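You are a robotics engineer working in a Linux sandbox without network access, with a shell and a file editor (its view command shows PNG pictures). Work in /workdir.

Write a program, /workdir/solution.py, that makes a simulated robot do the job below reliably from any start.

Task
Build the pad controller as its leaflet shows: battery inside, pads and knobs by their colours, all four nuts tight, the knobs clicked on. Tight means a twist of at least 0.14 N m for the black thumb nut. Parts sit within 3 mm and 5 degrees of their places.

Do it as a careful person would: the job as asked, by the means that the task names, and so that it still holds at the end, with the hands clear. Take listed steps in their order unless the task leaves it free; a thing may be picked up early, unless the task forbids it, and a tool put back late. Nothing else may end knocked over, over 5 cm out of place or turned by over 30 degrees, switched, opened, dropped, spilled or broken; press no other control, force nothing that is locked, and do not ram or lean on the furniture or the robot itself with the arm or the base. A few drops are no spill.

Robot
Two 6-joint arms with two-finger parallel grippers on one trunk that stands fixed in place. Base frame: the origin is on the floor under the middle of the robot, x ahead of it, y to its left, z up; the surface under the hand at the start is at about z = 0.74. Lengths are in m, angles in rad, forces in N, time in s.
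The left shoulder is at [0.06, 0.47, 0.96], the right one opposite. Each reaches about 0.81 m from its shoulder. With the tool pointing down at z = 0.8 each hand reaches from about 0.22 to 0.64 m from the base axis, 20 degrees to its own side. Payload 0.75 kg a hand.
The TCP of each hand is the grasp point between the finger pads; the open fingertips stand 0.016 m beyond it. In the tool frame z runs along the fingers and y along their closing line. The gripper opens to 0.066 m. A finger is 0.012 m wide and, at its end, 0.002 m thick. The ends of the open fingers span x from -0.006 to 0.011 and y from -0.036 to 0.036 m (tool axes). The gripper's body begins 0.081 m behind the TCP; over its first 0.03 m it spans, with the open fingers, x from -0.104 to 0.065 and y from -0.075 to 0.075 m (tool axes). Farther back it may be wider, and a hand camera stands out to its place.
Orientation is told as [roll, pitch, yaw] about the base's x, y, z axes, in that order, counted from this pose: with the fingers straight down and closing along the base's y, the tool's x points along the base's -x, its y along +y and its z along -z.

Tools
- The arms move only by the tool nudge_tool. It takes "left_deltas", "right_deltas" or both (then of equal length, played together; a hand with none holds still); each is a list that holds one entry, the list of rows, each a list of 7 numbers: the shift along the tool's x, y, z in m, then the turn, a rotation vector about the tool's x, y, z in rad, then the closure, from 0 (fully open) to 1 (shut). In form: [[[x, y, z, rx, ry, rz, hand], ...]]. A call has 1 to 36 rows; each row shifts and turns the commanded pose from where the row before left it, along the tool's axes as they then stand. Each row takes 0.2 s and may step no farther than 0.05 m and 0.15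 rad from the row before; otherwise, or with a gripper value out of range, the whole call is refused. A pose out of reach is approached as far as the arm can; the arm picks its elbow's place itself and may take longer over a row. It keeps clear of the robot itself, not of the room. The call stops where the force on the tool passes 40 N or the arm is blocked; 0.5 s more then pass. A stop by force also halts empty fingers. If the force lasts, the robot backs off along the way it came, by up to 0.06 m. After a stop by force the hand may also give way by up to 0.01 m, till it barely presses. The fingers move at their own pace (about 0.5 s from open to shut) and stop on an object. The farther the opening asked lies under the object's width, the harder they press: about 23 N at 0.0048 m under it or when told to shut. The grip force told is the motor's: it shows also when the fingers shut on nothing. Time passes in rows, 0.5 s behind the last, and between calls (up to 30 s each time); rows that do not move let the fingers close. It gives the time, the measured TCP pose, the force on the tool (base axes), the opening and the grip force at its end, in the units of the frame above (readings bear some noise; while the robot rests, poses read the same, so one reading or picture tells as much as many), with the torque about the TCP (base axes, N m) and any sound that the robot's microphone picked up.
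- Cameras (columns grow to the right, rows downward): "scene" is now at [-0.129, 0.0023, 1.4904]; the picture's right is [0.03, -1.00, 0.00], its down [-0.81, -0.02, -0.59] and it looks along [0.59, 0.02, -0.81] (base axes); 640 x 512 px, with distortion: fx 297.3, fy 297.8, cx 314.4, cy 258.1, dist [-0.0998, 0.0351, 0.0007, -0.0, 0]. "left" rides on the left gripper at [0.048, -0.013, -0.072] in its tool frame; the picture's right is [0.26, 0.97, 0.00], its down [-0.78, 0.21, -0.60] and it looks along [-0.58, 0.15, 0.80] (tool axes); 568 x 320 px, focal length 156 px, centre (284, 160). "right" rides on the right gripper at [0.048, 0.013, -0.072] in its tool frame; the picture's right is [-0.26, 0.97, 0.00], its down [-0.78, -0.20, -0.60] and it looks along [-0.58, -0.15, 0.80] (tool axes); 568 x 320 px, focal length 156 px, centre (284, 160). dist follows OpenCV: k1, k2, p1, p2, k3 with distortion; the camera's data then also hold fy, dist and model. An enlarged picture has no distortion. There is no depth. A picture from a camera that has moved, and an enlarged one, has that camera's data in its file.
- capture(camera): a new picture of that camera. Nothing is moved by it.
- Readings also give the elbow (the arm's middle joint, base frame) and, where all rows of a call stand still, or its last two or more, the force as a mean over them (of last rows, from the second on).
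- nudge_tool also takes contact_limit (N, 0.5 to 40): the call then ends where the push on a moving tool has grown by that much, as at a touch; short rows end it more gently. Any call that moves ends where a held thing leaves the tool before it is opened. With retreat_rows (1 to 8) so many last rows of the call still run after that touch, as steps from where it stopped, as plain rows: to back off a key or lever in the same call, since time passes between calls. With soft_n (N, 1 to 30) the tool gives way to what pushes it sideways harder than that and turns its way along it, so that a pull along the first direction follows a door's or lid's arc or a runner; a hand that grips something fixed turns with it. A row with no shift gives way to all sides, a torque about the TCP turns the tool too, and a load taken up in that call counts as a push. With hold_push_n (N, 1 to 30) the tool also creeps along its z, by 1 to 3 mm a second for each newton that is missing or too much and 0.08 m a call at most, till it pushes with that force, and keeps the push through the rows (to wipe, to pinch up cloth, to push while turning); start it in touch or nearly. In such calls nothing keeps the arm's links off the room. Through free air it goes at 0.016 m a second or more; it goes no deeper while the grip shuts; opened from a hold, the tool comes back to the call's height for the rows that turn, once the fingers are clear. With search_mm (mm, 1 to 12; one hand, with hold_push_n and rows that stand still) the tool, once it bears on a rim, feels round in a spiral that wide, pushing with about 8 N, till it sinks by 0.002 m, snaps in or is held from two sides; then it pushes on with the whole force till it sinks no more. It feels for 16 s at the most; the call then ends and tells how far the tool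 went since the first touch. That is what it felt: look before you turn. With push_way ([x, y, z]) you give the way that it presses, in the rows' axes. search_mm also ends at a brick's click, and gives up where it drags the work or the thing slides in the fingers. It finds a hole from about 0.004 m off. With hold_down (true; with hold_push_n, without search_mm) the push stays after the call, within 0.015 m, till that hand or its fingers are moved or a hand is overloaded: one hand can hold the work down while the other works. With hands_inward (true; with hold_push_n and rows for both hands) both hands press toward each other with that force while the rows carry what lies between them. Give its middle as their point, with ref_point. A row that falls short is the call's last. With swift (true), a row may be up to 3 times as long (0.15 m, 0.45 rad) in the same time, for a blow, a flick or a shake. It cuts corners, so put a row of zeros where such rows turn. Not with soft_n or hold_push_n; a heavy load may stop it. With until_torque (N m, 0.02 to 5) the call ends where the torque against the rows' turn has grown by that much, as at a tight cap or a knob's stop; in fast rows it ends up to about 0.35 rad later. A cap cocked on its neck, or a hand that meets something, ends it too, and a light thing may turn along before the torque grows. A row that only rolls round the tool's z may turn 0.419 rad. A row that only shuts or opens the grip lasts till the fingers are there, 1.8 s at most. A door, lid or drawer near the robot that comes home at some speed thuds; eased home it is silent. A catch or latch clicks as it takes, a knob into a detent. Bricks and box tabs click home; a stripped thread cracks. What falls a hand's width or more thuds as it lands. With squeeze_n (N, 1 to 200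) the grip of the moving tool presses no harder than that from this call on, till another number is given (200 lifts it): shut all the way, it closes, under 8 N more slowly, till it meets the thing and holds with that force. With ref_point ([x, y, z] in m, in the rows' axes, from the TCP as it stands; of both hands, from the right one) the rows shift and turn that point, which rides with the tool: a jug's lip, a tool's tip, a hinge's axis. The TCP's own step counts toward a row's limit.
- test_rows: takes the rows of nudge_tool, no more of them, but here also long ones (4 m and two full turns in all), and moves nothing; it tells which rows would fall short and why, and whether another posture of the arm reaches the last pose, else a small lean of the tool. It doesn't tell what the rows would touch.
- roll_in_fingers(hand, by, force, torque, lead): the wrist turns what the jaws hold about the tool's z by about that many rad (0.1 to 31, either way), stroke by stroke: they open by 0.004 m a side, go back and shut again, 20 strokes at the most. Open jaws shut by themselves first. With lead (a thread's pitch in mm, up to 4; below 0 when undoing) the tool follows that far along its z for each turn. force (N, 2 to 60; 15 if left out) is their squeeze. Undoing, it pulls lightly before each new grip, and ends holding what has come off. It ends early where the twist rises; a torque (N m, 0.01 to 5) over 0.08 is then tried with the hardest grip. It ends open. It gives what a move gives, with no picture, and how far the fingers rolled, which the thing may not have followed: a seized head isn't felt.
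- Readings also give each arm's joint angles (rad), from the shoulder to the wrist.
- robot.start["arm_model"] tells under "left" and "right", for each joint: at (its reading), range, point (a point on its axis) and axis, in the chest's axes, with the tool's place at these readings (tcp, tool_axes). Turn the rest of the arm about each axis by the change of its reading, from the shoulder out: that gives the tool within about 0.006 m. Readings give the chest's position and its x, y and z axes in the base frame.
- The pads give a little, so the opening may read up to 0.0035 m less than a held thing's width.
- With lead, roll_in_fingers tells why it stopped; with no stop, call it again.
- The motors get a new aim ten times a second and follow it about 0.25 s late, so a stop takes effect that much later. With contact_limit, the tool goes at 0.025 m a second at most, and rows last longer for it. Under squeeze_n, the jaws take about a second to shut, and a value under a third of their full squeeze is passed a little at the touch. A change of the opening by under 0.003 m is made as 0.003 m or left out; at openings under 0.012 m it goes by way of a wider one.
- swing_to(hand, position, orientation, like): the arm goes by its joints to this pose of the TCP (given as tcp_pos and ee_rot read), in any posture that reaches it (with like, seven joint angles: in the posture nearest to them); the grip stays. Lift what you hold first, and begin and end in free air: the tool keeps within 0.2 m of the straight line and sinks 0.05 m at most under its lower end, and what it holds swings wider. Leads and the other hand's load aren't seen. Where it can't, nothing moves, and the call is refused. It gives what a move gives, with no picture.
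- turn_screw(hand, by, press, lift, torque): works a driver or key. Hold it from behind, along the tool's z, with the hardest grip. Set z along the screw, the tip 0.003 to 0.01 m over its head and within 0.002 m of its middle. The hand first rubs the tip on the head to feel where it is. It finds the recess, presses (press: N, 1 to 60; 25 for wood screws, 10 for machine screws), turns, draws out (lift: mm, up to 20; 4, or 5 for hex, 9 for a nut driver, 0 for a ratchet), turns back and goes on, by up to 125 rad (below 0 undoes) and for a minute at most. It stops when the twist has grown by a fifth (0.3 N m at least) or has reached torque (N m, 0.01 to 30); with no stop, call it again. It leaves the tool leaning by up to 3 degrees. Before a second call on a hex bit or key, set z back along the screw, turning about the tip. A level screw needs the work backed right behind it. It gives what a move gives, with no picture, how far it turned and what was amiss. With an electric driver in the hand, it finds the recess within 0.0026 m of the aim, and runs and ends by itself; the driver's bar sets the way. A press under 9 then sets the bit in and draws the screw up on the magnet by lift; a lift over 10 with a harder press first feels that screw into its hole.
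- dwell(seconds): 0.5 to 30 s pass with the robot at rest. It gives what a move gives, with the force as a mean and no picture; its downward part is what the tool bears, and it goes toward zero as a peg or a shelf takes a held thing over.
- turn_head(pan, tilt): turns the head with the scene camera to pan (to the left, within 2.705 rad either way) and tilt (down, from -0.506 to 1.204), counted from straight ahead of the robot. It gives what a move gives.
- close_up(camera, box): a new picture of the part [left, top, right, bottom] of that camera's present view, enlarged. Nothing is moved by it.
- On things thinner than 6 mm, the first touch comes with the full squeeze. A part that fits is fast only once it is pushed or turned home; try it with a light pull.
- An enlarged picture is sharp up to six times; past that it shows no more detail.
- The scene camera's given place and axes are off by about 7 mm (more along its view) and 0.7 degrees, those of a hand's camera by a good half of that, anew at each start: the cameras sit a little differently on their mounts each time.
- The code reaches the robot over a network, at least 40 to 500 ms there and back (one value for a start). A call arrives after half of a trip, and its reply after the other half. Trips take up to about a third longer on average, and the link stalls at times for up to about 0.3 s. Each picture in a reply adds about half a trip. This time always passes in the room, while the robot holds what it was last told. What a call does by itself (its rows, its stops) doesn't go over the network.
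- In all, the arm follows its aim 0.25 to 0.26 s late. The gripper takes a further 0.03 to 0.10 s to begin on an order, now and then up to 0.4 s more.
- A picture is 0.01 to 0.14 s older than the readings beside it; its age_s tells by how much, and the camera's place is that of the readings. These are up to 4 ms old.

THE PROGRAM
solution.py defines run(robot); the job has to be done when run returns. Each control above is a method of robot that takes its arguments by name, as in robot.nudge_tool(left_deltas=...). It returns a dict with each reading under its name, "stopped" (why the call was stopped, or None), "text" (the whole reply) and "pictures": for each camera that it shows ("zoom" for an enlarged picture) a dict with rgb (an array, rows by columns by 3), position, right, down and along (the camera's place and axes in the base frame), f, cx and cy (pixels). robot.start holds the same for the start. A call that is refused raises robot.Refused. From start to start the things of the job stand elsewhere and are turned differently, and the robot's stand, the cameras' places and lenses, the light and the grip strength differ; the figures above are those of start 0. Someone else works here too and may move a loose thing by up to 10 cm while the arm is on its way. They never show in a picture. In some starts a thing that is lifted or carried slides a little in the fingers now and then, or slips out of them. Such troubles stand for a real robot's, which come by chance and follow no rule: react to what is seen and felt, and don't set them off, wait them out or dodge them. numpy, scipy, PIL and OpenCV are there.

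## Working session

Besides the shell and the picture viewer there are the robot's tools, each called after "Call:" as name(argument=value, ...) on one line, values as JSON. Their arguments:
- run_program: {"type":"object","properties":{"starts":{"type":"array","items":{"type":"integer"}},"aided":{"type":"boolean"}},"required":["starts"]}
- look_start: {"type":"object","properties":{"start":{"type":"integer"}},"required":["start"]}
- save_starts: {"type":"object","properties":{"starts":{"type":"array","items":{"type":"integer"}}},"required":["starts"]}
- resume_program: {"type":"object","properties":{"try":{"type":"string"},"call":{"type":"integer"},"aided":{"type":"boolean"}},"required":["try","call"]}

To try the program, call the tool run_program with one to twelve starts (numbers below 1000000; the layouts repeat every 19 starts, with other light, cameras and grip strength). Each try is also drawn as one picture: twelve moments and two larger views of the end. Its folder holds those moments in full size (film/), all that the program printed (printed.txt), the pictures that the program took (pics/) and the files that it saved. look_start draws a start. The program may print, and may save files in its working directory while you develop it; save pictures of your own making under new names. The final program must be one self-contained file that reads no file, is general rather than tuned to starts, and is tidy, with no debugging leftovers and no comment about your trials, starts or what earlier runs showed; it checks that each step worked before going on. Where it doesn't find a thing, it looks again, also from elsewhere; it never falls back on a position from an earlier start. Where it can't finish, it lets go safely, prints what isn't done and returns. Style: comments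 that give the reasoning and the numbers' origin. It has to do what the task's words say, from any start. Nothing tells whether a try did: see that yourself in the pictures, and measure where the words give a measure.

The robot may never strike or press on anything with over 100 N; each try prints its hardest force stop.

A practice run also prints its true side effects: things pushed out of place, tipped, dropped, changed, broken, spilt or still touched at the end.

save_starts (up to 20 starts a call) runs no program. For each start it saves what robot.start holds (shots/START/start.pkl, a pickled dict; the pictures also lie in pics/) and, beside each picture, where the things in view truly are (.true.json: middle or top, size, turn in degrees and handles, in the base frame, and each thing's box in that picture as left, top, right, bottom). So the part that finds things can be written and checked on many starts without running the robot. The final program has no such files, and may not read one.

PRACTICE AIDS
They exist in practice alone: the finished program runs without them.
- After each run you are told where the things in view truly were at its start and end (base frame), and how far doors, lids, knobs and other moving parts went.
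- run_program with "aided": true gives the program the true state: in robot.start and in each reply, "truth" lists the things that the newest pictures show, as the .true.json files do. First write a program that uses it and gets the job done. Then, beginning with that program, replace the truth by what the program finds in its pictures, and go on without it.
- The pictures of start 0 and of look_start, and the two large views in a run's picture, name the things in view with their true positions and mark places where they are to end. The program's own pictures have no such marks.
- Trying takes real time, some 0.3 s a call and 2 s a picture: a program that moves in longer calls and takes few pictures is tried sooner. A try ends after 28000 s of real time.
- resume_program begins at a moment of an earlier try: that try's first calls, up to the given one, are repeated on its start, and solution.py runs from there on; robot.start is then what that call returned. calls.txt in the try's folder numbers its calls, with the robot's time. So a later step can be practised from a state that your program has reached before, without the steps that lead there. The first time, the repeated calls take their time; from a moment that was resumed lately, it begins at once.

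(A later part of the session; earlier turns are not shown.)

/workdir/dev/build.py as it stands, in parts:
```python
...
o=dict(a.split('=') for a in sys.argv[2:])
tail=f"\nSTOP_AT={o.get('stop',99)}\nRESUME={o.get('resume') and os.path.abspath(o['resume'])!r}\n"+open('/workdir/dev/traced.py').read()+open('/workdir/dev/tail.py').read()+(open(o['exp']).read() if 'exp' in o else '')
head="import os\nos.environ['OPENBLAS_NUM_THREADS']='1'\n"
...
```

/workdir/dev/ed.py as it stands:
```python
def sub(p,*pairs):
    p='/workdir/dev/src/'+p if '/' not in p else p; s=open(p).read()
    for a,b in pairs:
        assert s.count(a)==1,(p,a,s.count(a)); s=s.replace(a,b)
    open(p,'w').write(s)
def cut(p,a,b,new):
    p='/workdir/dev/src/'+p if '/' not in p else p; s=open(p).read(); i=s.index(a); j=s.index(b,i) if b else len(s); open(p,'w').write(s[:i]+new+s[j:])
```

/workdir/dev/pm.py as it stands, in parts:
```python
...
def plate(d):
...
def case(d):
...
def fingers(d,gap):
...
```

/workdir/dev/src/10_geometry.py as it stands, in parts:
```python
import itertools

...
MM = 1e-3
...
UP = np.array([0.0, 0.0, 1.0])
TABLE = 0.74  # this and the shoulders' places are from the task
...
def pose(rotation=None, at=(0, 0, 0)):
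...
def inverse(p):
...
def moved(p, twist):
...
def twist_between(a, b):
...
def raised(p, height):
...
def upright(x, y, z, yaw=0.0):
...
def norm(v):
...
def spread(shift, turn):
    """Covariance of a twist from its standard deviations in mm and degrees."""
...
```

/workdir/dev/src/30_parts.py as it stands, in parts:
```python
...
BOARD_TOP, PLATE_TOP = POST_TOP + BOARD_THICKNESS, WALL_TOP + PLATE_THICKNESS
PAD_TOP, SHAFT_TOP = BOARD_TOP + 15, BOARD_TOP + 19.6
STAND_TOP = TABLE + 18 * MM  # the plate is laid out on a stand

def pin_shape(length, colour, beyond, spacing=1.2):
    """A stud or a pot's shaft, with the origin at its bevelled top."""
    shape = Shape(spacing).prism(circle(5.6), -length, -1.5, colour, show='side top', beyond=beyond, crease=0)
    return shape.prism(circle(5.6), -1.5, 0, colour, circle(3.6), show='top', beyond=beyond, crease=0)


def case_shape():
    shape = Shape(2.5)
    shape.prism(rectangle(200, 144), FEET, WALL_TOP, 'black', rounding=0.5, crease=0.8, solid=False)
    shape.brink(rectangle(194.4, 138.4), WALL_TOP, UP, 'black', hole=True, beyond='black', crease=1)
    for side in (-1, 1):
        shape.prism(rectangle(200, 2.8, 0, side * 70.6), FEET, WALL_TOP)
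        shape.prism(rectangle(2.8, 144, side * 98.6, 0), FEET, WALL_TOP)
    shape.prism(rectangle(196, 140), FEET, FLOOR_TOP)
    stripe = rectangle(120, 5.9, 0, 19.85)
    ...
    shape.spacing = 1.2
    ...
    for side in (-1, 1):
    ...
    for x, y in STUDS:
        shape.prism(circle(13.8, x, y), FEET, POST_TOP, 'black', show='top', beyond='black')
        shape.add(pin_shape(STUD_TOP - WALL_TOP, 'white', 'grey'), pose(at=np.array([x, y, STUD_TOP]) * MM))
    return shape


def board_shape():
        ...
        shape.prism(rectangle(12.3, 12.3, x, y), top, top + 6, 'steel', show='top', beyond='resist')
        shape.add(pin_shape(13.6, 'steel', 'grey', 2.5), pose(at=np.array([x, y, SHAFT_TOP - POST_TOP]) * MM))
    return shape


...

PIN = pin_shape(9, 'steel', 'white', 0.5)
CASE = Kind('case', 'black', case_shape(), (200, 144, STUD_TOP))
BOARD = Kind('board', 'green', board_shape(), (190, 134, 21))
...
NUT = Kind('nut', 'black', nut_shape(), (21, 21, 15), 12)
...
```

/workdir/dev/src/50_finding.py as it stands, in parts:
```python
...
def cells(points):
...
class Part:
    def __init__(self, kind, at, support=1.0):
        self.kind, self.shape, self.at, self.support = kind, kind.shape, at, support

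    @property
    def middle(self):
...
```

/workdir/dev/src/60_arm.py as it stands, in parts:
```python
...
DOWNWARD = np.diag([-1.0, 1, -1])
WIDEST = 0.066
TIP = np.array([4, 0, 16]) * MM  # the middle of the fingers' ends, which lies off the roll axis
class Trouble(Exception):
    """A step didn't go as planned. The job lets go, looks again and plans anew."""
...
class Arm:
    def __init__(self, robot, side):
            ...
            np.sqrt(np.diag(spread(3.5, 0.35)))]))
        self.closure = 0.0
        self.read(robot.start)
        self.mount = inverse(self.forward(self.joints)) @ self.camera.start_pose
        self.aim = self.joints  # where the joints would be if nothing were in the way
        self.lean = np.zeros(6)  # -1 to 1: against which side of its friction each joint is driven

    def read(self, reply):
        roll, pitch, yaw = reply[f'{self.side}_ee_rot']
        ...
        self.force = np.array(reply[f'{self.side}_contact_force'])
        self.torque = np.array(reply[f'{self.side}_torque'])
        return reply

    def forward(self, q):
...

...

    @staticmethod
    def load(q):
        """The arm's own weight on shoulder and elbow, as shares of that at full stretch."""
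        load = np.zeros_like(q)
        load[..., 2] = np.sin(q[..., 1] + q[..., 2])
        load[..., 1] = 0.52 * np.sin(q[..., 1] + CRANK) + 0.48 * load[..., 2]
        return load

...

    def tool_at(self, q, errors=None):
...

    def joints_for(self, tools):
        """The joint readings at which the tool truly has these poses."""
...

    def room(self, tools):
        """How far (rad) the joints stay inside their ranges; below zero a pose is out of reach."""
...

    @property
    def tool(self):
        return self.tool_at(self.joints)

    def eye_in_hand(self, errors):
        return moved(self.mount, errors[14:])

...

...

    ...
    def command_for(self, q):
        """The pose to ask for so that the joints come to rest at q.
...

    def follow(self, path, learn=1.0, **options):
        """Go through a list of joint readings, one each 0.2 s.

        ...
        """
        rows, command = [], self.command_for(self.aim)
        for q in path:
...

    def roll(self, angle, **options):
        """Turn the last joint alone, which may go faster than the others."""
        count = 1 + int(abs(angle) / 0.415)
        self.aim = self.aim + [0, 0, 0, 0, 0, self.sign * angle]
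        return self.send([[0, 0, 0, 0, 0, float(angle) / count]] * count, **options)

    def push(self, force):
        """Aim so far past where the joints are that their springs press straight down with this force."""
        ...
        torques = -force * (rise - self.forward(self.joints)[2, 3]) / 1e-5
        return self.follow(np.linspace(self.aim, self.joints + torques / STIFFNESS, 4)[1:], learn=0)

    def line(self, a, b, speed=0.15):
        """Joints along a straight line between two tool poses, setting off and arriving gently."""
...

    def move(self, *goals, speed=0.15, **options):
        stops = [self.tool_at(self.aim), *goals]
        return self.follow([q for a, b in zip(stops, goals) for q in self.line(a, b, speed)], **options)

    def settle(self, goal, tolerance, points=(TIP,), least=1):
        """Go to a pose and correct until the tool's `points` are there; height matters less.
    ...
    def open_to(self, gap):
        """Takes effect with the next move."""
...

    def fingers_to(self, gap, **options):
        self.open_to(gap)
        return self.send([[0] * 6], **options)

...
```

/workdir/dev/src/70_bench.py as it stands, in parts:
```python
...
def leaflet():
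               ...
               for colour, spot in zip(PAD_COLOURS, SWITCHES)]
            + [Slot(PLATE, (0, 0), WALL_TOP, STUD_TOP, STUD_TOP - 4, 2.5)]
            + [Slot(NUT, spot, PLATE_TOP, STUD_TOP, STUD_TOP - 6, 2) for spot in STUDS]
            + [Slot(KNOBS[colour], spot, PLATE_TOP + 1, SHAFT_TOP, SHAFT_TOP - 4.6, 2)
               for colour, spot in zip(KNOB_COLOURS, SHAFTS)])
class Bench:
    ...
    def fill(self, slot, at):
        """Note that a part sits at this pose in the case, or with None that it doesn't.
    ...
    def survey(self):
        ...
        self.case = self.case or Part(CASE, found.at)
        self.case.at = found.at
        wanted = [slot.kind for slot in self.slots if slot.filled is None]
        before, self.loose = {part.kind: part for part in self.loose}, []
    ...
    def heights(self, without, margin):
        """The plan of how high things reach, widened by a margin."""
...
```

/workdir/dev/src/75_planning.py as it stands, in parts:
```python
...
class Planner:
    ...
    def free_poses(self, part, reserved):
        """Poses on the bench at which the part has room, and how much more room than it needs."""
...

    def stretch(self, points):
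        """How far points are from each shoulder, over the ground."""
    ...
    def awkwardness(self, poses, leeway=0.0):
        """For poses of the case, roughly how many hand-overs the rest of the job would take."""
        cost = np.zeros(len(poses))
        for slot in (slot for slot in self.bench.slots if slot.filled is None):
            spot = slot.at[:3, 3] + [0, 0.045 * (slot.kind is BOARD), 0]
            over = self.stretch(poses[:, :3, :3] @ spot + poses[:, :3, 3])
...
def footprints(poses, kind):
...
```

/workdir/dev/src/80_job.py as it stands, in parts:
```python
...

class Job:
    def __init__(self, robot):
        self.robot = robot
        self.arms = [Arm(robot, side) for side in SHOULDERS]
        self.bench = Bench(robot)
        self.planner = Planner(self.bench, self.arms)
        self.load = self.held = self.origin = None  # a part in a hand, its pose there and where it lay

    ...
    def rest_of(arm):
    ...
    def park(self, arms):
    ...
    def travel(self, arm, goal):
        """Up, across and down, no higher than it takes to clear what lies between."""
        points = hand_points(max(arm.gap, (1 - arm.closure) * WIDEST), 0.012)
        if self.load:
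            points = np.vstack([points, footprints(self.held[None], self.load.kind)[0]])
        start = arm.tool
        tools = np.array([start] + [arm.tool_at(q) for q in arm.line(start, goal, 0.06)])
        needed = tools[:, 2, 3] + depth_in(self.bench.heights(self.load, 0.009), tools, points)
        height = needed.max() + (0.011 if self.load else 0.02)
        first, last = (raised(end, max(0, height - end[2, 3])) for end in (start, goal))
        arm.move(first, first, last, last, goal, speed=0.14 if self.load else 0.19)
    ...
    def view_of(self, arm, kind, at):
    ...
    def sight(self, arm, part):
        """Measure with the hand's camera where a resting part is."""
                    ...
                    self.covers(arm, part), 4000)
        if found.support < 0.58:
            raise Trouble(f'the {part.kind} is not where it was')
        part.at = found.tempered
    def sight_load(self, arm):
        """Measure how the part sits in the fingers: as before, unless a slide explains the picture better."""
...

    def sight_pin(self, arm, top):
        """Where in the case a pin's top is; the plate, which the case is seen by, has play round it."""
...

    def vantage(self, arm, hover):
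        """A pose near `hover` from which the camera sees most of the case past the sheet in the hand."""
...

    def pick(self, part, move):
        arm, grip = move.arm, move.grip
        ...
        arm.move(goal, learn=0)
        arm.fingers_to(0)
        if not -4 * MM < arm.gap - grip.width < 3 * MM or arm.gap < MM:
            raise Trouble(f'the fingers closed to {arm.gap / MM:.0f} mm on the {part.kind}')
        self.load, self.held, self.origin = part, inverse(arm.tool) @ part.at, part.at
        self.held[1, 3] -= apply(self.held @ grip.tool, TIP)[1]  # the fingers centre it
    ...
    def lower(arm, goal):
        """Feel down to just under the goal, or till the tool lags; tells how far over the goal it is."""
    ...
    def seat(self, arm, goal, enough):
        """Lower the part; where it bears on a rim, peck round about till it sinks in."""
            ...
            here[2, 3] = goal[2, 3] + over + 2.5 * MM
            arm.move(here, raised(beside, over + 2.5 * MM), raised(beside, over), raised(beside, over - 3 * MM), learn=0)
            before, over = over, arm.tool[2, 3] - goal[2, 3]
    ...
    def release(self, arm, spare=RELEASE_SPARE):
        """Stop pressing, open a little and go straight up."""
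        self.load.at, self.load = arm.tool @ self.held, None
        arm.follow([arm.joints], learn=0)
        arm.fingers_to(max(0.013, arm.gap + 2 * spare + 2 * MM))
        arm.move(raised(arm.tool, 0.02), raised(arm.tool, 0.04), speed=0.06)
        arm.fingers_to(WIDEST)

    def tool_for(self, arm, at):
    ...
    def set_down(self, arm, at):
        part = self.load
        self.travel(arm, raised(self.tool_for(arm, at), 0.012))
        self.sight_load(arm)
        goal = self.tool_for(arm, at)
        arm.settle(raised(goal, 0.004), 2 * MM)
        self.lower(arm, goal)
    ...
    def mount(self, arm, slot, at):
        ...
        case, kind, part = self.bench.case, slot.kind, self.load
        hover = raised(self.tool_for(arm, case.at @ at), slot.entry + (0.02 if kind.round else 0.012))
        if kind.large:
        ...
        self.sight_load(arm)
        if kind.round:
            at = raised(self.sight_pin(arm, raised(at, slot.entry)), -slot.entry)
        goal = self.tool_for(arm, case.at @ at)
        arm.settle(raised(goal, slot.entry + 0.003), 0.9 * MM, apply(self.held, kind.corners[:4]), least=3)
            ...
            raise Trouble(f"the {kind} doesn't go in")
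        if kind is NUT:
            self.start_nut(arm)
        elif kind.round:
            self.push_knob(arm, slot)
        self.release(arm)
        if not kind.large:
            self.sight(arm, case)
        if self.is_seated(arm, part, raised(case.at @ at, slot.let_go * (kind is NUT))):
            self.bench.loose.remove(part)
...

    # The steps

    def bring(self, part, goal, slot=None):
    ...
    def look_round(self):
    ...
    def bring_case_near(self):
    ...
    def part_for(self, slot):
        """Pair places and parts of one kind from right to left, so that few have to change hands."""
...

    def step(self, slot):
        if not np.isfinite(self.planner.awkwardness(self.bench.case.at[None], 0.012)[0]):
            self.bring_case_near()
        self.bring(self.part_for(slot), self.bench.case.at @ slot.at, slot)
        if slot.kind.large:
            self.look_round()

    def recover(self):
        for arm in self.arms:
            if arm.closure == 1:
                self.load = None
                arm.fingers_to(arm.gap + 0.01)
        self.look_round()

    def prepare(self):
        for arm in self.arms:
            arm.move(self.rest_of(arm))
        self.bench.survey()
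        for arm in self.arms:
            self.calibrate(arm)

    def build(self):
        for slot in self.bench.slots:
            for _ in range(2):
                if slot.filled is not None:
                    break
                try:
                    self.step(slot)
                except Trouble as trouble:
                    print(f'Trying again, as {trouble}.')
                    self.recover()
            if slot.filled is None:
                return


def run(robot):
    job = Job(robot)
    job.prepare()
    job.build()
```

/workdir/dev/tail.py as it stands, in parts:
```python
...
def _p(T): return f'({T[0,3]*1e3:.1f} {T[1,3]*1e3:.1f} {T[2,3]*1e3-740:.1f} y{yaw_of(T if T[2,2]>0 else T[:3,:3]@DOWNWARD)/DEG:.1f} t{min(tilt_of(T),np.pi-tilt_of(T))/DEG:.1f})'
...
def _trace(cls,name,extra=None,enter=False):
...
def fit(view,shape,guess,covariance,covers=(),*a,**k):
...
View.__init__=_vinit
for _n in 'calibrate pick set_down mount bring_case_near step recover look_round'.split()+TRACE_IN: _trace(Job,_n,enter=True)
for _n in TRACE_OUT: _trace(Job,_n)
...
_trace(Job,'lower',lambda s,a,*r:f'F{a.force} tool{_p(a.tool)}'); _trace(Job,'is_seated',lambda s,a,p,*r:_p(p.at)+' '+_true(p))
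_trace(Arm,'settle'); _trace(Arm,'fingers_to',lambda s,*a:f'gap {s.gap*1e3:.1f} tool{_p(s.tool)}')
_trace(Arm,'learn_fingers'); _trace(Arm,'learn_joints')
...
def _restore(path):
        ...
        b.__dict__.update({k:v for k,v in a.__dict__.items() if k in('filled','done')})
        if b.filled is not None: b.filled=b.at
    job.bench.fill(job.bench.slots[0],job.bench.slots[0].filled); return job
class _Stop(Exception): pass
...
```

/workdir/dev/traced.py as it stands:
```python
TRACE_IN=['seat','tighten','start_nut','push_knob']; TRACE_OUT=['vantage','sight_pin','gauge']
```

Call:
resume_program(try="019_start0", call=561, aided=true)

```text
start 0: the program ran to its end; ended at 812 s after 166 calls; force stops 0; side effects: none; picture: runs/020_start0/film.png
truly, at the start (base frame, m): pad controller case middle [0.54, -0.005, 0.765], turned -90.0 degrees; block battery middle [0.42, 0.005, 0.748], turned 113.0 degrees; green circuit board middle [0.477, 0.258, 0.768], turned 37.0 degrees; yellow drum pad middle [0.422, 0.118, 0.747], turned 8.0 degrees; green drum pad middle [0.318, 0.308, 0.747], turned -93.0 degrees; blue drum pad middle [0.287, 0.108, 0.747], turned -78.0 degrees; red drum pad middle [0.314, 0.25, 0.747], turned 108.0 degrees; green drum pad middle [0.35, 0.114, 0.747], turned 85.0 degrees; white face plate middle [0.574, -0.271, 0.759], turned -91.0 degrees; black thumb nut middle [0.393, -0.054, 0.747], turned 16.0 degrees; black thumb nut middle [0.381, -0.11, 0.747], turned 36.0 degrees; black thumb nut middle [0.359, -0.188, 0.747], turned -59.0 degrees; black thumb nut middle [0.457, -0.303, 0.747], turned 77.0 degrees; small orange knob middle [0.321, 0.018, 0.748], turned 103.0 degrees; small black knob middle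 [0.397, -0.24, 0.748], turned -150.0 degrees; small purple knob middle [0.286, -0.158, 0.748], turned 51.0 degrees
truly, at the end (base frame, m): pad controller case middle [0.369, -0.006, 0.765], turned -180.0 degrees; green circuit board middle [0.369, -0.006, 0.779], turned 180.0 degrees; red drum pad middle [0.423, -0.008, 0.777], turned -179.0 degrees; yellow drum pad middle [0.387, -0.008, 0.777], turned -1.0 degrees; green drum pad middle [0.315, 0.036, 0.777], turned 91.0 degrees; blue drum pad middle [0.423, 0.036, 0.777], turned -90.0 degrees; blue drum pad middle [0.314, -0.008, 0.777], turned -90.0 degrees; red drum pad middle [0.387, 0.036, 0.777], turned -90.0 degrees; yellow drum pad middle [0.351, 0.036, 0.777], turned -90.0 degrees; green drum pad middle [0.351, -0.008, 0.777], turned 89.0 degrees; white face plate middle [0.369, -0.006, 0.778], turned -179.0 degrees; black thumb nut middle [0.318, 0.171, 0.747], turned 106.0 degrees; black thumb nut middle [0.381, -0.11, 0.747], turned 36.0 degrees; black thumb nut middle [0.359, -0.188, 0.747], turned -59.0 degrees; black thumb nut middle [0.457, -0.303, 0.747], turned 77.0 degrees; small orange knob middle [0.311, -0.051, 0.788], turned 103.0 degrees
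calls 727 pics 48 real 384 cpu 4
```

```bash
cd /workdir; grep -E 'KNOB|push|twist|pulled|relaxed|touch|heard|> step|lower|sight_pin|TROUBLE' runs/020_start0/trace.txt | sed -e 's/q5.*lag [-0-9.]*//' -e 's/Tz [-0-9.]*//' | cut -c1-170
```

```text
 562    673 relaxed  F[ 0.6  0.9 -2.2]  gap 13.8 tool(370.9 -63.9 60.2 y-90.0 t0.6) aim(370.8 -64.2 59.8 y-90.1 t0.5)
 564    673 KNOB [ 0.  -0.3  0.3 -1.2  0.7  0. ] 
 565    674 pulled  F[ 0.9  0.4 -3.7]  gap 13.8 tool(370.7 -64.8 61.3 y-90.1 t0.3) aim(370.9 -63.9 63.2 y-90.0 t0.6)
 567    674 KNOB [ 0.4  0.4  1.8 -0.5  0.6 -0. ] 
 568    675 touch  F[1.5 1.3 2.4]  gap 13.8 tool(370.7 -64.2 60.1 y-90.1 t0.7) aim(370.9 -63.9 60.2 y-90.0 t0.6)
 569    677 push 6  F[ 1.4  3.  10.5]  gap 13.8 tool(371.0 -63.8 59.9 y-90.1 t0.8) aim(369.2 -66.1 55.5 y-90.1 t0.1)
 570    678 push 10  F[ 0.2  0.7 15.7]  gap 13.8 tool(371.1 -63.8 59.8 y-90.1 t0.9) aim(368.5 -67.1 52.2 y-90.1 t0.3)
 571    679 push 14  F[-2.5 -4.2 16.5]  gap 13.8 tool(371.1 -63.8 59.7 y-90.2 t1.1) aim(367.6 -68.4 49.0 y-90.1 t0.7)
 572    680 push 18  F[ 0.9  1.9 19.7]  gap 13.8 tool(371.1 -63.8 59.5 y-90.2 t1.5) aim(366.5 -69.8 45.9 y-90.2 t0.9)
 573    681 twist  F[-4.7 -5.4 17.2]  gap 13.8 tool(371.7 -63.7 59.2 y-82.0 t1.1) aim(367.1 -69.8 45.9 y-81.7 t0.9)
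 574    682 twist  F[-3.9 -5.1 16.9]  gap 13.8 tool(372.2 -63.2 59.5 y-73.4 t1.1) aim(367.7 -69.6 45.9 y-73.1 t0.9)
 575    683 twist  F[-0.4 -0.3 17.7]  gap 13.8 tool(373.0 -63.3 59.3 y-64.7 t1.0) aim(368.2 -69.4 45.8 y-64.5 t0.9)
 576    684 twist  F[-3.5 -4.3 14.9]  gap 13.8 tool(373.4 -63.1 59.4 y-56.3 t1.1) aim(368.8 -69.1 45.8 y-55.9 t0.9)
 577    685 twist  F[-3.8 -4.5 16.2]  gap 13.8 tool(373.9 -62.7 59.2 y-47.7 t1.2) aim(369.2 -68.7 45.8 y-47.3 t0.9)
 578    686 twist  F[-2.6 -3.3 17.1]  gap 13.8 tool(374.3 -62.2 59.3 y-38.9 t1.1) aim(369.6 -68.3 45.8 y-38.7 t0.9)
 579    687 twist  F[-2.8 -4.  18. ]  gap 13.8 tool(374.4 -61.6 59.5 y-30.5 t1.1) aim(370.0 -67.8 45.8 y-30.1 t0.9)
 580    688 twist  F[-3.1 -6.1 16.6]  gap 13.8 tool(374.6 -61.1 59.5 y-22.1 t1.1) aim(370.2 -67.3 45.8 y-21.5 t0.9)
 581    689 relaxed  F[ 0.4  0.3 -1.9]  gap 13.8 tool(374.6 -61.1 59.9 y-22.2 t1.1) aim(374.6 -61.1 59.5 y-22.1 t1.1)
 583    689 KNOB [-0.4 -0.3  0.2 -0.1  0.8 -0. ] 
 584    690 pulled  F[ 2.5  2.5 -3.3]  gap 13.8 tool(374.3 -61.6 61.2 y-22.3 t0.8) aim(374.6 -61.1 62.9 y-22.2 t1.1)
 586    690 KNOB [-0.3 -0.2  2.2  0.   0.7 -0. ] 
 592    695 KNOB [-0.8  0.   0.2 -0.5 -0.3 -0. ] 
 594    695 KNOB [-0.4 -0.2 -0.8 -0.4  0.1 -0. ] true-est [-2.4 10.1  0.1] y103.0 t0
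 594    695 > step slot black knob [29. 45.]
 606    708       fit#17 sight_pin s0.72 L19 d[ 0.2  0.2 -0.   0.  -0.  -0. ]
 606    708     sight_pin right (29.0 45.0 -690.8 y90.0 t0.0) = (28.8 45.2 -690.8 y90.0 t0.0)   
 613    714       lower right (342.4 -64.8 63.2 y-90.2 t0.5) = -0.87 F[-0.2  0.2  2.4] tool(343.2 -64.3 62.3 y-90.4 t0.5) [4 calls] 
 613    714     touch  F[-0.2  0.2  2.4]  gap 14.1 tool(343.2 -64.3 62.3 y-90.4 t0.5) aim(342.4 -64.8 61.2 y-90.2 t0.5)
 614    716     push 6  F[-1.1 -1.6  5.3]  gap 14.1 tool(342.5 -65.0 59.3 y-90.6 t0.8) aim(341.8 -66.2 57.9 y-90.4 t0.9)
 615    717     push 10  F[-1.4 -3.   9.8]  gap 14.1 tool(342.5 -65.0 59.3 y-90.7 t0.9) aim(340.2 -68.3 52.1 y-90.6 t1.7)
 616    718     push 14  F[-1.9 -3.  11.4]  gap 14.1 tool(342.5 -64.9 59.2 y-91.0 t0.9) aim(339.3 -69.6 49.2 y-90.7 t2.2)
 617    719     push 18  F[-2.1 -2.  15.7]  gap 14.1 tool(342.6 -64.7 59.1 y-91.1 t1.1) aim(338.4 -70.9 46.3 y-91.0 t2.6)
 618    720     twist  F[-4.3 -5.  15. ]  gap 14.1 tool(343.7 -64.4 59.4 y-82.7 t1.2) aim(339.1 -70.8 46.2 y-82.4 t2.6)
 619    721     twist  F[-3.3 -5.  15.1]  gap 14.1 tool(344.4 -64.4 59.1 y-74.2 t1.4) aim(339.9 -70.7 46.2 y-73.8 t2.6)
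 620    722     twist  F[-4.6 -6.4 16.1]  gap 14.1 tool(345.0 -64.2 59.0 y-65.6 t1.3) aim(340.6 -70.4 46.2 y-65.2 t2.6)
 621    723     twist  F[-3.1 -4.3 15.2]  gap 14.1 tool(345.5 -63.8 59.0 y-56.7 t1.3) aim(341.3 -70.0 46.1 y-56.6 t2.6)
 622    724     twist  F[-2.1 -2.7 18.3]  gap 14.1 tool(346.5 -62.8 59.0 y-48.1 t1.3) aim(341.9 -69.6 46.1 y-48.0 t2.6)
 623    725     twist  F[-4.5 -5.5 15.6]  gap 14.1 tool(347.0 -62.5 59.0 y-39.8 t1.4) aim(342.4 -69.0 46.1 y-39.4 t2.6)
 624    726     twist  F[-3.4 -4.5 14.1]  gap 14.1 tool(347.2 -62.0 59.2 y-31.0 t1.3) aim(342.8 -68.4 46.0 y-30.8 t2.6)
 625    727     twist  F[-3.8 -5.2 14.9]  gap 14.1 tool(347.5 -61.4 59.0 y-22.4 t1.4) aim(343.2 -67.8 46.0 y-22.2 t2.6)
 626    728     relaxed  F[-1.4 -2.8 -2.5]  gap 14.1 tool(347.8 -61.4 59.9 y-22.7 t1.4) aim(347.5 -61.4 59.0 y-22.4 t1.4)
 628    728     KNOB [-0.7 -1.2  0.9 -0.  -1.8  0. ] true-est [-31.2   8.8  -1.5] y103.0 t0
 629    729     pulled  F[-0.7 -1.1 -3.6]  gap 14.1 tool(348.0 -61.2 61.3 y-22.8 t1.6) aim(347.8 -61.4 62.9 y-22.7 t1.4)
 631    729     KNOB [-0.8 -1.2  2.6  0.1 -2.   0. ] true-est [-31.4   8.7  -2.9] y103.0 t0
 639    735 KNOB [-0.4 -0.8 -0.7 -0.7 -0.8  0. ] true-est [-30.9   9.3  -0. ] y103.0 t0
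 639    735 > step slot black knob [-29.  45.]
 652    748       fit#29 sight_pin s0.61 L20 d[-1.8 -0.8 -0.  -0.   0.  -0. ]
 652    748     sight_pin right (-29.0 45.0 -690.8 y120.0 t0.0) = (-27.4 43.8 -690.8 y120.0 t0.0)   
 662    757       lower right (400.1 -61.5 64.9 y-59.4 t0.6) = 4.42 F[-1.7 -0.8 10.4] tool(400.2 -61.0 69.4 y-59.3 t0.9) [3 calls] 
 670    766       lower right (401.4 -61.5 64.9 y-59.4 t0.6) = -2.81 F[-0.5 -1.3  1. ] tool(400.7 -62.9 62.1 y-59.6 t0.5) [2 calls] 
 670    766     touch  F[-0.5 -1.3  1. ]  gap 14.1 tool(400.7 -62.9 62.1 y-59.6 t0.5) aim(401.4 -61.5 62.9 y-59.4 t0.6)
 671    768     push 6  F[2.3 1.5 7.4]  gap 14.1 tool(400.8 -63.0 60.7 y-59.6 t0.6) aim(399.2 -64.8 57.1 y-59.6 t0.3)
 672    769     push 10  F[ 2.8  3.7 12.7]  gap 14.1 tool(401.0 -62.9 60.5 y-59.4 t0.6) aim(398.2 -66.2 52.4 y-59.6 t0.5)
 673    770     push 14  F[-1.  -1.7 13.2]  gap 14.1 tool(401.1 -62.9 60.5 y-59.4 t0.7) aim(397.3 -67.4 48.9 y-59.4 t0.9)
 674    771     !! nudge_tool None {'heard': 'snap'}
 674    771     push 18  F[ 2.2  2.6 17.1]  gap 14.1 tool(401.0 -62.8 59.6 y-59.5 t0.8) aim(396.3 -68.7 45.7 y-59.4 t1.3)
 675    772     relaxed  F[ 1.7  0.5 -3.2]  gap 14.1 tool(400.9 -62.6 59.7 y-59.5 t0.8) aim(401.0 -62.8 59.6 y-59.5 t0.8)
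 677    772     KNOB [ 0.8  0.2 -0.9 -0.2  0.5 -0. ] 
 678    773     pulled  F[-0.2 -0.3 -5.7]  gap 14.1 tool(400.7 -62.9 61.3 y-59.4 t0.6) aim(400.9 -62.6 62.7 y-59.5 t0.8)
 680    773     KNOB [ 0.9  0.3 -0.4 -0.1 -0.   0. ] 
 688    778 KNOB [ 0.8  0.6 -1.9 -0.9 -0.5  0. ] 
 688    778 > step slot orange knob [-58.  45.]
 700    791       fit#41 sight_pin s0.55 L21 d[-0.2 -1.2  0.   0.  -0.  -0. ]
 700    791     sight_pin right (-58.0 45.0 -690.8 y150.0 t0.0) = (-58.0 45.0 -690.8 y150.0 t0.0)   
 706    796       lower right (432.0 -61.8 63.4 y-29.7 t0.3) = 3.65 F[-0.1 -0.8  8.4] tool(431.7 -62.2 67.0 y-29.8 t0.0) [3 calls] 
 709    799       lower right (432.0 -61.8 63.4 y-29.7 t0.3) = -2.77 F[-0.6 -0.4  1.4] tool(431.3 -62.6 60.6 y-29.7 t0.3) [2 calls] 
 709    799     touch  F[-0.6 -0.4  1.4]  gap 14.1 tool(431.3 -62.6 60.6 y-29.7 t0.3) aim(432.0 -61.8 61.4 y-29.7 t0.3)
 710    800     push 6  F[1.9 3.  8.5]  gap 14.1 tool(431.2 -62.5 59.0 y-29.7 t0.2) aim(429.7 -64.4 55.3 y-29.7 t1.0)
 711    802     push 10  F[-2.1 -2.4 10.4]  gap 14.1 tool(431.1 -62.6 58.9 y-29.7 t0.0) aim(428.5 -65.5 50.1 y-29.7 t1.3)
 712    803     push 14  F[ 1.9  2.1 13.5]  gap 14.1 tool(431.2 -62.5 58.8 y-29.7 t0.0) aim(427.3 -66.9 46.5 y-29.7 t1.5)
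 713    804     !! nudge_tool None {'heard': 'snap'}
 713    804     push 18  F[ 1.3  0.7 16.9]  gap 14.1 tool(431.3 -62.6 58.2 y-29.7 t0.2) aim(426.2 -68.0 42.9 y-29.7 t1.9)
 714    805     relaxed  F[ 1.1  2.4 -2.3]  gap 14.1 tool(431.5 -62.4 58.3 y-29.8 t0.3) aim(431.3 -62.6 58.2 y-29.7 t0.2)
 716    805     KNOB [ 0.6  0.5 -0.6 -0.7  0.2 -0. ] 
 717    806     pulled  F[ 5.9  7.5 -4.4]  gap 14.1 tool(431.2 -62.2 59.7 y-29.7 t0.2) aim(431.5 -62.4 61.3 y-29.8 t0.3)
 719    806     KNOB [ 0.8  0.6 -0.  -0.5 -0.1  0. ] 
 727    811 KNOB [ 1.   0.8 -1.3 -0.6 -0.1  0. ] 
```

```bash
cd /workdir
python - <<'E'
import sys; sys.path.insert(0,'dev')
from ed import *
sub('30_parts.py',("PIN = pin_shape(9, 'steel', 'white', 0.5)\n",""),
("def pin_shape(length, colour, beyond, spacing=1.2):","def pin_shape(length, colour, spacing):"),
("show='side top', beyond=beyond, crease=0)","show='side top', crease=0)"),("show='top', beyond=beyond, crease=0)","show='top', crease=0)"),
("'white', 'grey'), pose","'white', 1.2), pose"),("13.6, 'steel', 'grey', 2.5","13.6, 'steel', 2.5"))
sub('60_arm.py',
('''        self.closure = 0.0
''','''        self.closure = 0.0
        self.snaps = 0  # how many were heard
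'''),
('''each joint is driven
''','''each joint is driven
        self.command = self.command_for(self.aim)
'''),
('''        self.torque = np.array(reply[f'{self.side}_torque'])
''','''        self.torque = np.array(reply[f'{self.side}_torque'])
        self.snaps += 'snap' in str(reply.get('heard'))
'''))
cut('60_arm.py','        rows, command = [], self.command_for(self.aim)','    def roll(','''        rows = []
        for q in path:
            # A joint that isn't to move is left in the middle of its friction, where it stays put.
            self.lean, self.aim = np.clip(0.7 * self.lean + (q - self.aim) / 0.0008, -1, 1), q
            rows += self.rows_to_aim()
        self.send(rows)
        self.aim = self.aim + learn * (self.joints - self.aim)
        self.command = self.command_for(self.aim)

    def rows_to_aim(self):
        last, self.command = self.command, self.command_for(self.aim)
        whole = twist_between(last, self.command)
        pieces = 1 + int(max(norm(whole[:3]) / 0.049, norm(whole[3:]) / 0.149))  # a row's limits
        stops = [moved(last, whole * k / pieces) for k in range(pieces + 1)]
        return [twist_between(a, b).tolist() for a, b in zip(stops, stops[1:])]

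    def send(self, rows):
        for first in range(0, len(rows), 36):
            deltas = [[[*row, self.closure] for row in rows[first:first + 36]]]
            reply = self.read(self.robot.nudge_tool(**{f'{self.side}_deltas': deltas}))
            if reply['stopped']:  # the robot then takes the measured pose for its command
                self.aim, self.lean, self.command = self.joints, np.zeros(6), self.forward(self.joints)
                raise Trouble(f"the {self.side} arm {reply['stopped'].split(';')[0]}")

    def relax(self):
        """Stop pressing, and stay here."""
        self.aim, self.lean = self.joints, np.zeros(6)
        self.send(self.rows_to_aim())

''')
sub('60_arm.py',("def follow(self, path, learn=1.0, **options):","def follow(self, path, learn=1.0):"),
("def roll(self, angle, **options):","def roll(self, angle):"),("return self.send([[0, 0, 0, 0, 0, float(angle) / count]] * count, **options)","self.send([[0, 0, 0, 0, 0, float(angle) / count]] * count)"),
('''self.sign * angle]
''','''self.sign * angle]
        self.command = self.command @ upright(0, 0, 0, angle)
'''),
("        return self.follow(np.linspace(self.aim","        self.follow(np.linspace(self.aim"),
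("def move(self, *goals, speed=0.15, **options):","def move(self, *goals, speed=0.15, learn=1.0):"),
("return self.follow([q for a, b in zip(stops, goals) for q in self.line(a, b, speed)], **options)","self.follow([q for a, b in zip(stops, goals) for q in self.line(a, b, speed)], learn)"),
("def fingers_to(self, gap, **options):","def fingers_to(self, gap):"),("return self.send([[0] * 6], **options)","self.send([[0] * 6])"))
sub('75_planning.py',("for slot in self.bench.slots if slot.filled is None):\n            spot","for slot in self.bench.slots if not slot.done):\n            spot"),
('''    def stretch(self''','''    def place_for_load(self, arm, part, held):
        """Where to put down a part that is in the hand: where it came from, or as near there as is free."""
        under = self.bench.heights(part, 3 * MM)[cells(footprints(part.origin[None], part.kind))]
        if part.origin[2, 3] < STAND_TOP + 5 * MM and (part.kind.large or under.max() < TABLE + MM):
            return part.origin
        poses = self.free_poses(part, [])[0]
        poses = (poses[:, None] @ part.kind.variants).reshape(-1, 4, 4)
        poses = poses[arm.room(poses @ inverse(held)) > 0.1]
        return min(poses, key=lambda at: norm(twist_between(part.origin, at) * [1, 1, 1, 0, 0, 0.02]),
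                   default=part.origin)

    def stretch(self'''))
sub('50_finding.py',("kind, kind.shape, at, support\n","kind, kind.shape, at, support\n        self.origin = at\n"))
cut('80_job.py','    def sight_pin(','    def vantage(','')
sub('80_job.py',("slot.entry + (0.02 if kind.round else 0.012))","slot.entry + 0.012)"),
('''        if kind.round:
            at = raised(self.sight_pin(arm, raised(at, slot.entry)), -slot.entry)
''',''),
("self.load = self.held = self.origin = None  # a part in a hand, its pose there and where it lay","self.load = self.held = None  # a part in a hand, and its pose there"),
("self.load, self.held, self.origin = part, inverse(arm.tool) @ part.at, part.at","self.load, self.held = part, inverse(arm.tool) @ part.at"),
("        height = needed.max() + (0.011 if self.load else 0.02)\n","        height = needed.max() + (0.011 if self.load else 0.025)\n"),
("arm.move(here, raised(beside, over + 2.5 * MM), raised(beside, over), raised(beside, over - 3 * MM), learn=0)",
 "arm.move(here, here, *(raised(beside, over + more * MM) for more in (2.5, 0, -3)), learn=0)"),
("        arm.follow([arm.joints], learn=0)\n","        arm.relax()\n"),
('''        if kind is NUT:
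            self.start_nut(arm)
        elif kind.round:
            self.push_knob(arm, slot)
''',''),
("raised(case.at @ at, slot.let_go * (kind is NUT))):","raised(case.at @ at, slot.let_go * kind.round)):"),
('''    # The steps
''','''    # Nuts and knobs

    @staticmethod
    def above(arm, part, height, roll, offset=0.0):
        """The upright tool at a given roll, with its fingertips `height` over a round part's underside.

        The part is on the roll axis, or by `offset` nearer the middle of the fingers.
        """
        q = arm.joints_for(pose(DOWNWARD, part.at[:3, 3] + (height + TIP[2]) * UP))
        q[5] = arm.sign * roll
        return arm.tool_at(q) @ pose(at=(-offset, 0, 0))

    def reach_for(self, part):
        """Bring the nearest hand that can stand upright over a round part there."""
        able = [arm for arm in self.arms if arm.room(self.above(arm, part, 0.02, 0)) > -0.13]
        if not able:
            raise Trouble(f'the {part.kind} is out of reach')
        arm = min(able, key=lambda arm: norm(arm.tool[:3, 3] - part.middle))
        self.park(other for other in self.arms if other is not arm)
        if norm(arm.tool[:3, 3] - part.middle) > 0.07:
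            arm.open_to(WIDEST)
            self.travel(arm, self.above(arm, part, 0.04, 0))
        return arm

    def gauge(self, arm, slot, part):
        """Look how high a nut or knob on its pin still is over its seat."""
        self.sight(arm, self.bench.case)
        home = self.bench.case.at @ slot.at
        guess = raised(home, np.clip(part.at[2, 3] - home[2, 3], 0, slot.entry))
        found = fit(self.view_of(arm, part.kind, guess), part.shape, guess, spread([0.5, 0.5, 3], [1, 1, 0]),
                    [arm.cover], 4000)
        if found.support < 0.6:
            self.bench.fill(slot, None)
            raise Trouble(f'the {part.kind} has come off')
        part.at = found.tempered
        return part.at[2, 3] - home[2, 3]

    def run_down(self, arm, slot, nut):
        """Turn the nut stroke by stroke until it is felt to bear on the plate.

        Fingers that slip round a seated nut roll it out of their grip, so its last millimetre goes
        in short steps, with a look at the twist after each.
        """
        for _ in range(12):
            arm.roll(-STROKE / 2 - arm.rolled)
            height = self.gauge(arm, slot, nut)
            depth = max(4 * MM, (PAD_TOP + 2.5 - PLATE_TOP) * MM - height)  # the fingers sweep over a pad
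            goal = self.above(arm, nut, depth, -STROKE / 2)
            arm.open_to(NUT_GAP)
            if arm.tool[2, 3] > goal[2, 3] + 0.015:
                arm.settle(raised(goal, 0.014), 1.5 * MM)
            arm.settle(goal, 0.9 * MM)
            self.grip(arm, nut, NUT.size[0])
            arm.move(raised(arm.tool_at(arm.aim), -PITCH), learn=0)
            arm.roll(np.clip((height - 1.2 * MM) / PITCH * 2 * np.pi, 0.25, STROKE))
            while arm.torque[2] < SNUG and arm.rolled < STROKE / 2 - 0.2:
                arm.roll(0.28)
            snug = arm.torque[2] >= SNUG
            arm.relax()
            arm.fingers_to(NUT_GAP)
            if snug:
                return
        raise Trouble("the nut doesn't run down")

    def nip(self, arm, slot, nut):
        """Take the nut in the fingers' middle, twist till they slip, and tell the twist that it bore."""
        arm.roll(min(0, STROKE / 2 - 0.7 - arm.rolled))
        if self.gauge(arm, slot, nut) > 2 * MM:
            return 0.0
        arm.settle(self.above(arm, nut, 5 * MM, arm.rolled, 3 * MM), 0.9 * MM)
        self.grip(arm, nut, NUT.size[0])
        twists = []
        # 0.6 rad takes the fingers over a rib of the knurl, where they hold best.
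        while len(twists) < 6 and max(twists, default=0) < 2.2 * TIGHT:
            arm.roll(0.1)
            twists.append(arm.torque[2] - ROLL_FRICTION)
        arm.relax()
        arm.fingers_to(NUT_GAP)
        return np.mean(sorted(twists)[-2:])

    def tighten(self, slot):
        nut = Part(NUT, raised(self.bench.case.at @ slot.at, slot.let_go / 2))
        arm = self.reach_for(nut)
        twist = 0.0
        # A reading is good to 0.025 N m; a weak grip that can't show a wide margin gets several goes.
        for margin in (0.05, 0.045, 0.035, 0.025, 0.015):
            if twist < SNUG - ROLL_FRICTION:
                self.run_down(arm, slot, nut)
            twist = self.nip(arm, slot, nut)
            if twist > TIGHT + margin:
                return self.withdraw(arm)
        raise Trouble(f'the nut bore only {twist:.2f} N m')

    def click(self, slot):
        """Press the knob home with shut fingers: it may take 25 N, and a grip slides at 19."""
        knob = Part(slot.kind, raised(self.bench.case.at @ slot.at, slot.let_go / 2))
        arm = self.reach_for(knob)
        self.gauge(arm, slot, knob)
        top = self.above(arm, knob, knob.kind.size[2], arm.rolled, TIP[0])
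        arm.fingers_to(0)
        arm.settle(raised(top, 0.005), 1.2 * MM, least=2)
        snaps = arm.snaps
        if self.lower(arm, raised(top, -0.008)) < MM:
            raise Trouble(f'the fingers missed the {knob.kind}')
        for force in (10, 16, 21, 25, 29, 33, 37):
            if arm.snaps == snaps and norm(arm.force) < 34:  # the robot stops at 40 N
                arm.push(force)
        arm.relax()
        self.withdraw(arm)
        if arm.snaps == snaps and not self.holds_fast(arm, slot, knob):
            raise Trouble(f"the {knob.kind} didn't click")

    def holds_fast(self, arm, slot, knob):
        """Try a knob with a light pull: one that has clicked takes the case along."""
        goal = self.above(arm, knob, 8 * MM, arm.rolled, TIP[0])
        arm.open_to(knob.kind.size[0] + 6 * MM)
        arm.settle(raised(goal, 0.013), 1.2 * MM)
        arm.settle(goal, 1.2 * MM)
        self.grip(arm, knob, knob.kind.size[0])
        before = self.gauge(arm, slot, knob)
        arm.move(raised(goal, 0.005), learn=0)
        after = self.gauge(arm, slot, knob)
        arm.move(goal, learn=0)
        self.release(arm)
        return after - before < MM

    # The steps
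'''),
('''        arm.fingers_to(0)
        if not -4 * MM < arm.gap - grip.width < 3 * MM or arm.gap < MM:
            raise Trouble(f'the fingers closed to {arm.gap / MM:.0f} mm on the {part.kind}')
''','''        self.grip(arm, part, grip.width)
'''),
('''    def pick(self''','''    @staticmethod
    def grip(arm, part, width):
        arm.fingers_to(0)
        if not -4 * MM < arm.gap - width < 3 * MM or arm.gap < MM:
            raise Trouble(f'the fingers closed to {arm.gap / MM:.0f} mm on the {part.kind}')

    def pick(self'''),
('''        self.load.at, self.load = arm.tool @ self.held, None
''','''        if self.load:
            self.load.at, self.load = arm.tool @ self.held, None
'''),
('''        arm.move(raised(arm.tool, 0.02), raised(arm.tool, 0.04), speed=0.06)
''','''        self.withdraw(arm)

    @staticmethod
    def withdraw(arm):
        arm.move(raised(arm.tool, 0.02), raised(arm.tool, 0.04), speed=0.06)
'''),
('''        self.travel(arm, raised(self.tool_for(arm, at), 0.012))
        self.sight_load(arm)
''','''        self.travel(arm, raised(self.tool_for(arm, at), 0.012))
        with contextlib.suppress(Trouble):  # however it sits in the fingers, it can be put down by feel
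            self.sight_load(arm)
'''),
("* MM\n\n\nclass Job","""* MM
TIGHT = 0.14  # N m, from the task
ROLL_FRICTION, SNUG = 0.045, 0.12  # the twist read on a free nut, and three times its scatter above that
PITCH = 1 * MM  # an M6 thread
STROKE = 5.6  # nearly all that the last joint can turn
NUT_GAP = 28 * MM


class Job"""))
cut('80_job.py','    def step(self',None,'''    def step(self, slot):
        if not np.isfinite(self.planner.awkwardness(self.bench.case.at[None], 0.012)[0]):
            self.bring_case_near()
        snaps = [arm.snaps for arm in self.arms]
        if slot.filled is None:
            self.bring(self.part_for(slot), self.bench.case.at @ slot.at, slot)
        if slot.kind is NUT:
            self.tighten(slot)
        elif slot.kind.round and snaps == [arm.snaps for arm in self.arms]:  # some click as they are put on
            self.click(slot)
        slot.done = True
        if slot.kind.large:
            self.look_round()

    def let_go(self):
        """Get both hands clear, with whatever they carry put down, and look round."""
        for arm in self.arms:
            gripping = arm.closure == 1 and arm.gap > MM
            if arm.closure == 1 and not gripping:
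                self.load = None
            if gripping and self.load:
                arm.move(raised(arm.tool, 0.03), speed=0.06)
                self.look_round()
                self.set_down(arm, self.planner.place_for_load(arm, self.load, self.held))
            elif gripping:
                self.release(arm)
            elif arm.tool[2, 3] < TABLE + 0.1:
                self.withdraw(arm)
        self.look_round()

    def persist(self, action, *arguments):
        """Do something; after trouble, let go, look again and retry. Tells whether it got done."""
        for attempt in range(7):
            try:
                if attempt:
                    self.let_go()
                action(*arguments)
                return True
            except (Trouble, self.robot.Refused) as trouble:
                print(f'Trouble: {trouble}.')
        return False

    def begin(self):
        for arm in self.arms:
            arm.move(self.rest_of(arm))
        self.bench.survey()

    def prepare(self):
        return self.persist(self.begin) and all(self.persist(self.calibrate, arm) for arm in self.arms)

    def build(self):
        return all(slot.done or self.persist(self.step, slot) for slot in self.bench.slots)


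def run(robot):
    job = Job(robot)
    built = job.prepare() and job.build()
    job.persist(job.let_go)
    if built:
        print('The pad controller is built.')
    else:
        print('Not done:', ', '.join(str(slot.kind) for slot in job.bench.slots if not slot.done))
''')
sub('60_arm.py',('''    def eye_in_hand(self''','''    @property
    def rolled(self):
        return self.sign * self.aim[5]

    def eye_in_hand(self'''))
sub('10_geometry.py',("import itertools","import contextlib\nimport itertools"))
sub('70_bench.py',("PLATE_TOP + 1, SHAFT_TOP, SHAFT_TOP - 4.6, 2)","PLATE_TOP + 0.5, SHAFT_TOP, SHAFT_TOP - 7.5, 3.5)"),
("STUD_TOP - 4, 2.5)","STUD_TOP - 6, 2.5)"))
sub('/workdir/dev/tail.py',
("        if b.filled is not None: b.filled=b.at\n","        if b.filled is not None: b.filled=b.at; b.done=b.done or not b.kind.round\n    for arm in job.arms: arm.__dict__.setdefault('snaps',0); arm.__dict__.setdefault('command',arm.command_for(arm.aim))\n    for p in job.bench.parts: p.__dict__.setdefault('origin',p.at)\n"),
("_trace(Arm,'settle');","_trace(Arm,'push',lambda s,*a:f'F{s.force} tool{_p(s.tool)}'); _trace(Arm,'roll',lambda s,*a:f'Tz {s.torque[2]:.2f} gap {s.gap*1e3:.1f} tool{_p(s.tool)}'); _trace(Arm,'settle');"),
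("step recover look_round","step let_go look_round"))
open('/workdir/dev/traced.py','w').write("TRACE_IN=['seat','tighten','click','run_down']; TRACE_OUT=['vantage','gauge','nip','holds_fast']\n")
E
python dev/build.py dev; python -c "
import sys; sys.path.insert(0,'/workdir/dev'); import soldev"; sed -n '/^def grips_of/,/^def outline/p' dev/src/75_planning.py | head -3
```

```text
def grips_of(kind):
    """Places as (spot, yaw, width, cost); the cost grows with the lever that the weight gets."""
    if kind is CASE:
```

```bash
cd /workdir; python - <<'E'
import sys; sys.path.insert(0,'dev')
from ed import *
sub('80_job.py',
('''        if found.support < 0.58:
            raise Trouble(f'the {part.kind} is not where it was')''','''        part.lost = found.support < 0.58
        if part.lost:
            raise Trouble(f'the {part.kind} is not where it was')'''),
('''                self.look_round()
                self.set_down(arm, self.planner''','''                if self.bench.case.lost:
                    self.look_round()
                self.set_down(arm, self.planner'''),
('''        self.load, self.held = part, inverse(arm.tool) @ part.at
''','''        self.load, self.held = part, inverse(arm.tool) @ part.at
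        if part.at[2, 3] < STAND_TOP + 7 * MM:  # not in the case
            part.origin = part.at
'''))
sub('50_finding.py',("        self.origin = at\n","        self.origin = at  # where it last lay outside the case\n        self.lost = False\n"))
sub('70_bench.py',("        self.case.at = found.at\n","        self.case.at, self.case.lost = found.at, False\n"))
sub('75_planning.py',("if part.origin[2, 3] < STAND_TOP + 5 * MM and (part.kind.large or under.max() < TABLE + MM):","if arm.room(part.origin @ inverse(held)) > -0.1 and (part.kind.large or under.max() < TABLE + MM):"))
E
cat > dev/exp/some.py <<'E'

def experiment(job):
    job.bench.case.at[2,3]=TABLE+.0005
    for k in (17,18,11):
        job.persist(job.step,job.bench.slots[k])
    job.persist(job.let_go)
E
python dev/build.py dev resume=runs/015_start0/state_0501_slot11.pkl exp=dev/exp/some.py
```

```text
(no output)
```

Call:
resume_program(try="015_start0", call=501, aided=true)

```text
start 0: the program ran to its end; ended at 872 s after 269 calls; force stops 0; side effects: none; picture: runs/021_start0/film.png
truly, at the start (base frame, m): pad controller case middle [0.54, -0.005, 0.765], turned -90.0 degrees; block battery middle [0.42, 0.005, 0.748], turned 113.0 degrees; green circuit board middle [0.477, 0.258, 0.768], turned 37.0 degrees; yellow drum pad middle [0.422, 0.118, 0.747], turned 8.0 degrees; green drum pad middle [0.318, 0.308, 0.747], turned -93.0 degrees; blue drum pad middle [0.287, 0.108, 0.747], turned -78.0 degrees; red drum pad middle [0.314, 0.25, 0.747], turned 108.0 degrees; green drum pad middle [0.35, 0.114, 0.747], turned 85.0 degrees; white face plate middle [0.574, -0.271, 0.759], turned -91.0 degrees; black thumb nut middle [0.393, -0.054, 0.747], turned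 16.0 degrees; black thumb nut middle [0.381, -0.11, 0.747], turned 36.0 degrees; black thumb nut middle [0.359, -0.188, 0.747], turned -59.0 degrees; black thumb nut middle [0.457, -0.303, 0.747], turned 77.0 degrees; small orange knob middle [0.321, 0.018, 0.748], turned 103.0 degrees; small black knob middle [0.397, -0.24, 0.748], turned -150.0 degrees; small purple knob middle [0.286, -0.158, 0.748], turned 51.0 degrees
truly, at the end (base frame, m): pad controller case middle [0.368, -0.004, 0.765], turned -179.0 degrees; green circuit board middle [0.368, -0.004, 0.779], turned -179.0 degrees; red drum pad middle [0.422, -0.004, 0.777], turned -178.0 degrees; yellow drum pad middle [0.386, -0.005, 0.777], turned 1.0 degrees; green drum pad middle [0.313, 0.037, 0.777], turned 92.0 degrees; blue drum pad middle [0.421, 0.039, 0.777], turned -89.0 degrees; blue drum pad middle [0.313, -0.007, 0.777], turned -89.0 degrees; red drum pad middle [0.385, 0.039, 0.777], turned -89.0 degrees; yellow drum pad middle [0.349, 0.039, 0.777], turned -89.0 degrees; green drum pad middle [0.35, -0.006, 0.777], turned 91.0 degrees; white face plate middle [0.368, -0.004, 0.778], turned -179.0 degrees; black thumb nut middle [0.318, 0.171, 0.747], turned 106.0 degrees; black thumb nut middle [0.453, 0.056, 0.786], turned -18.0 degrees; black thumb nut middle [0.359, -0.188, 0.747], turned -59.0 degrees; black thumb nut middle [0.457, -0.303, 0.747], turned 77.0 degrees; small orange knob middle [0.419, -0.168, 0.748], turned 73.0 degrees
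calls 770 pics 46 real 502 cpu 5
```

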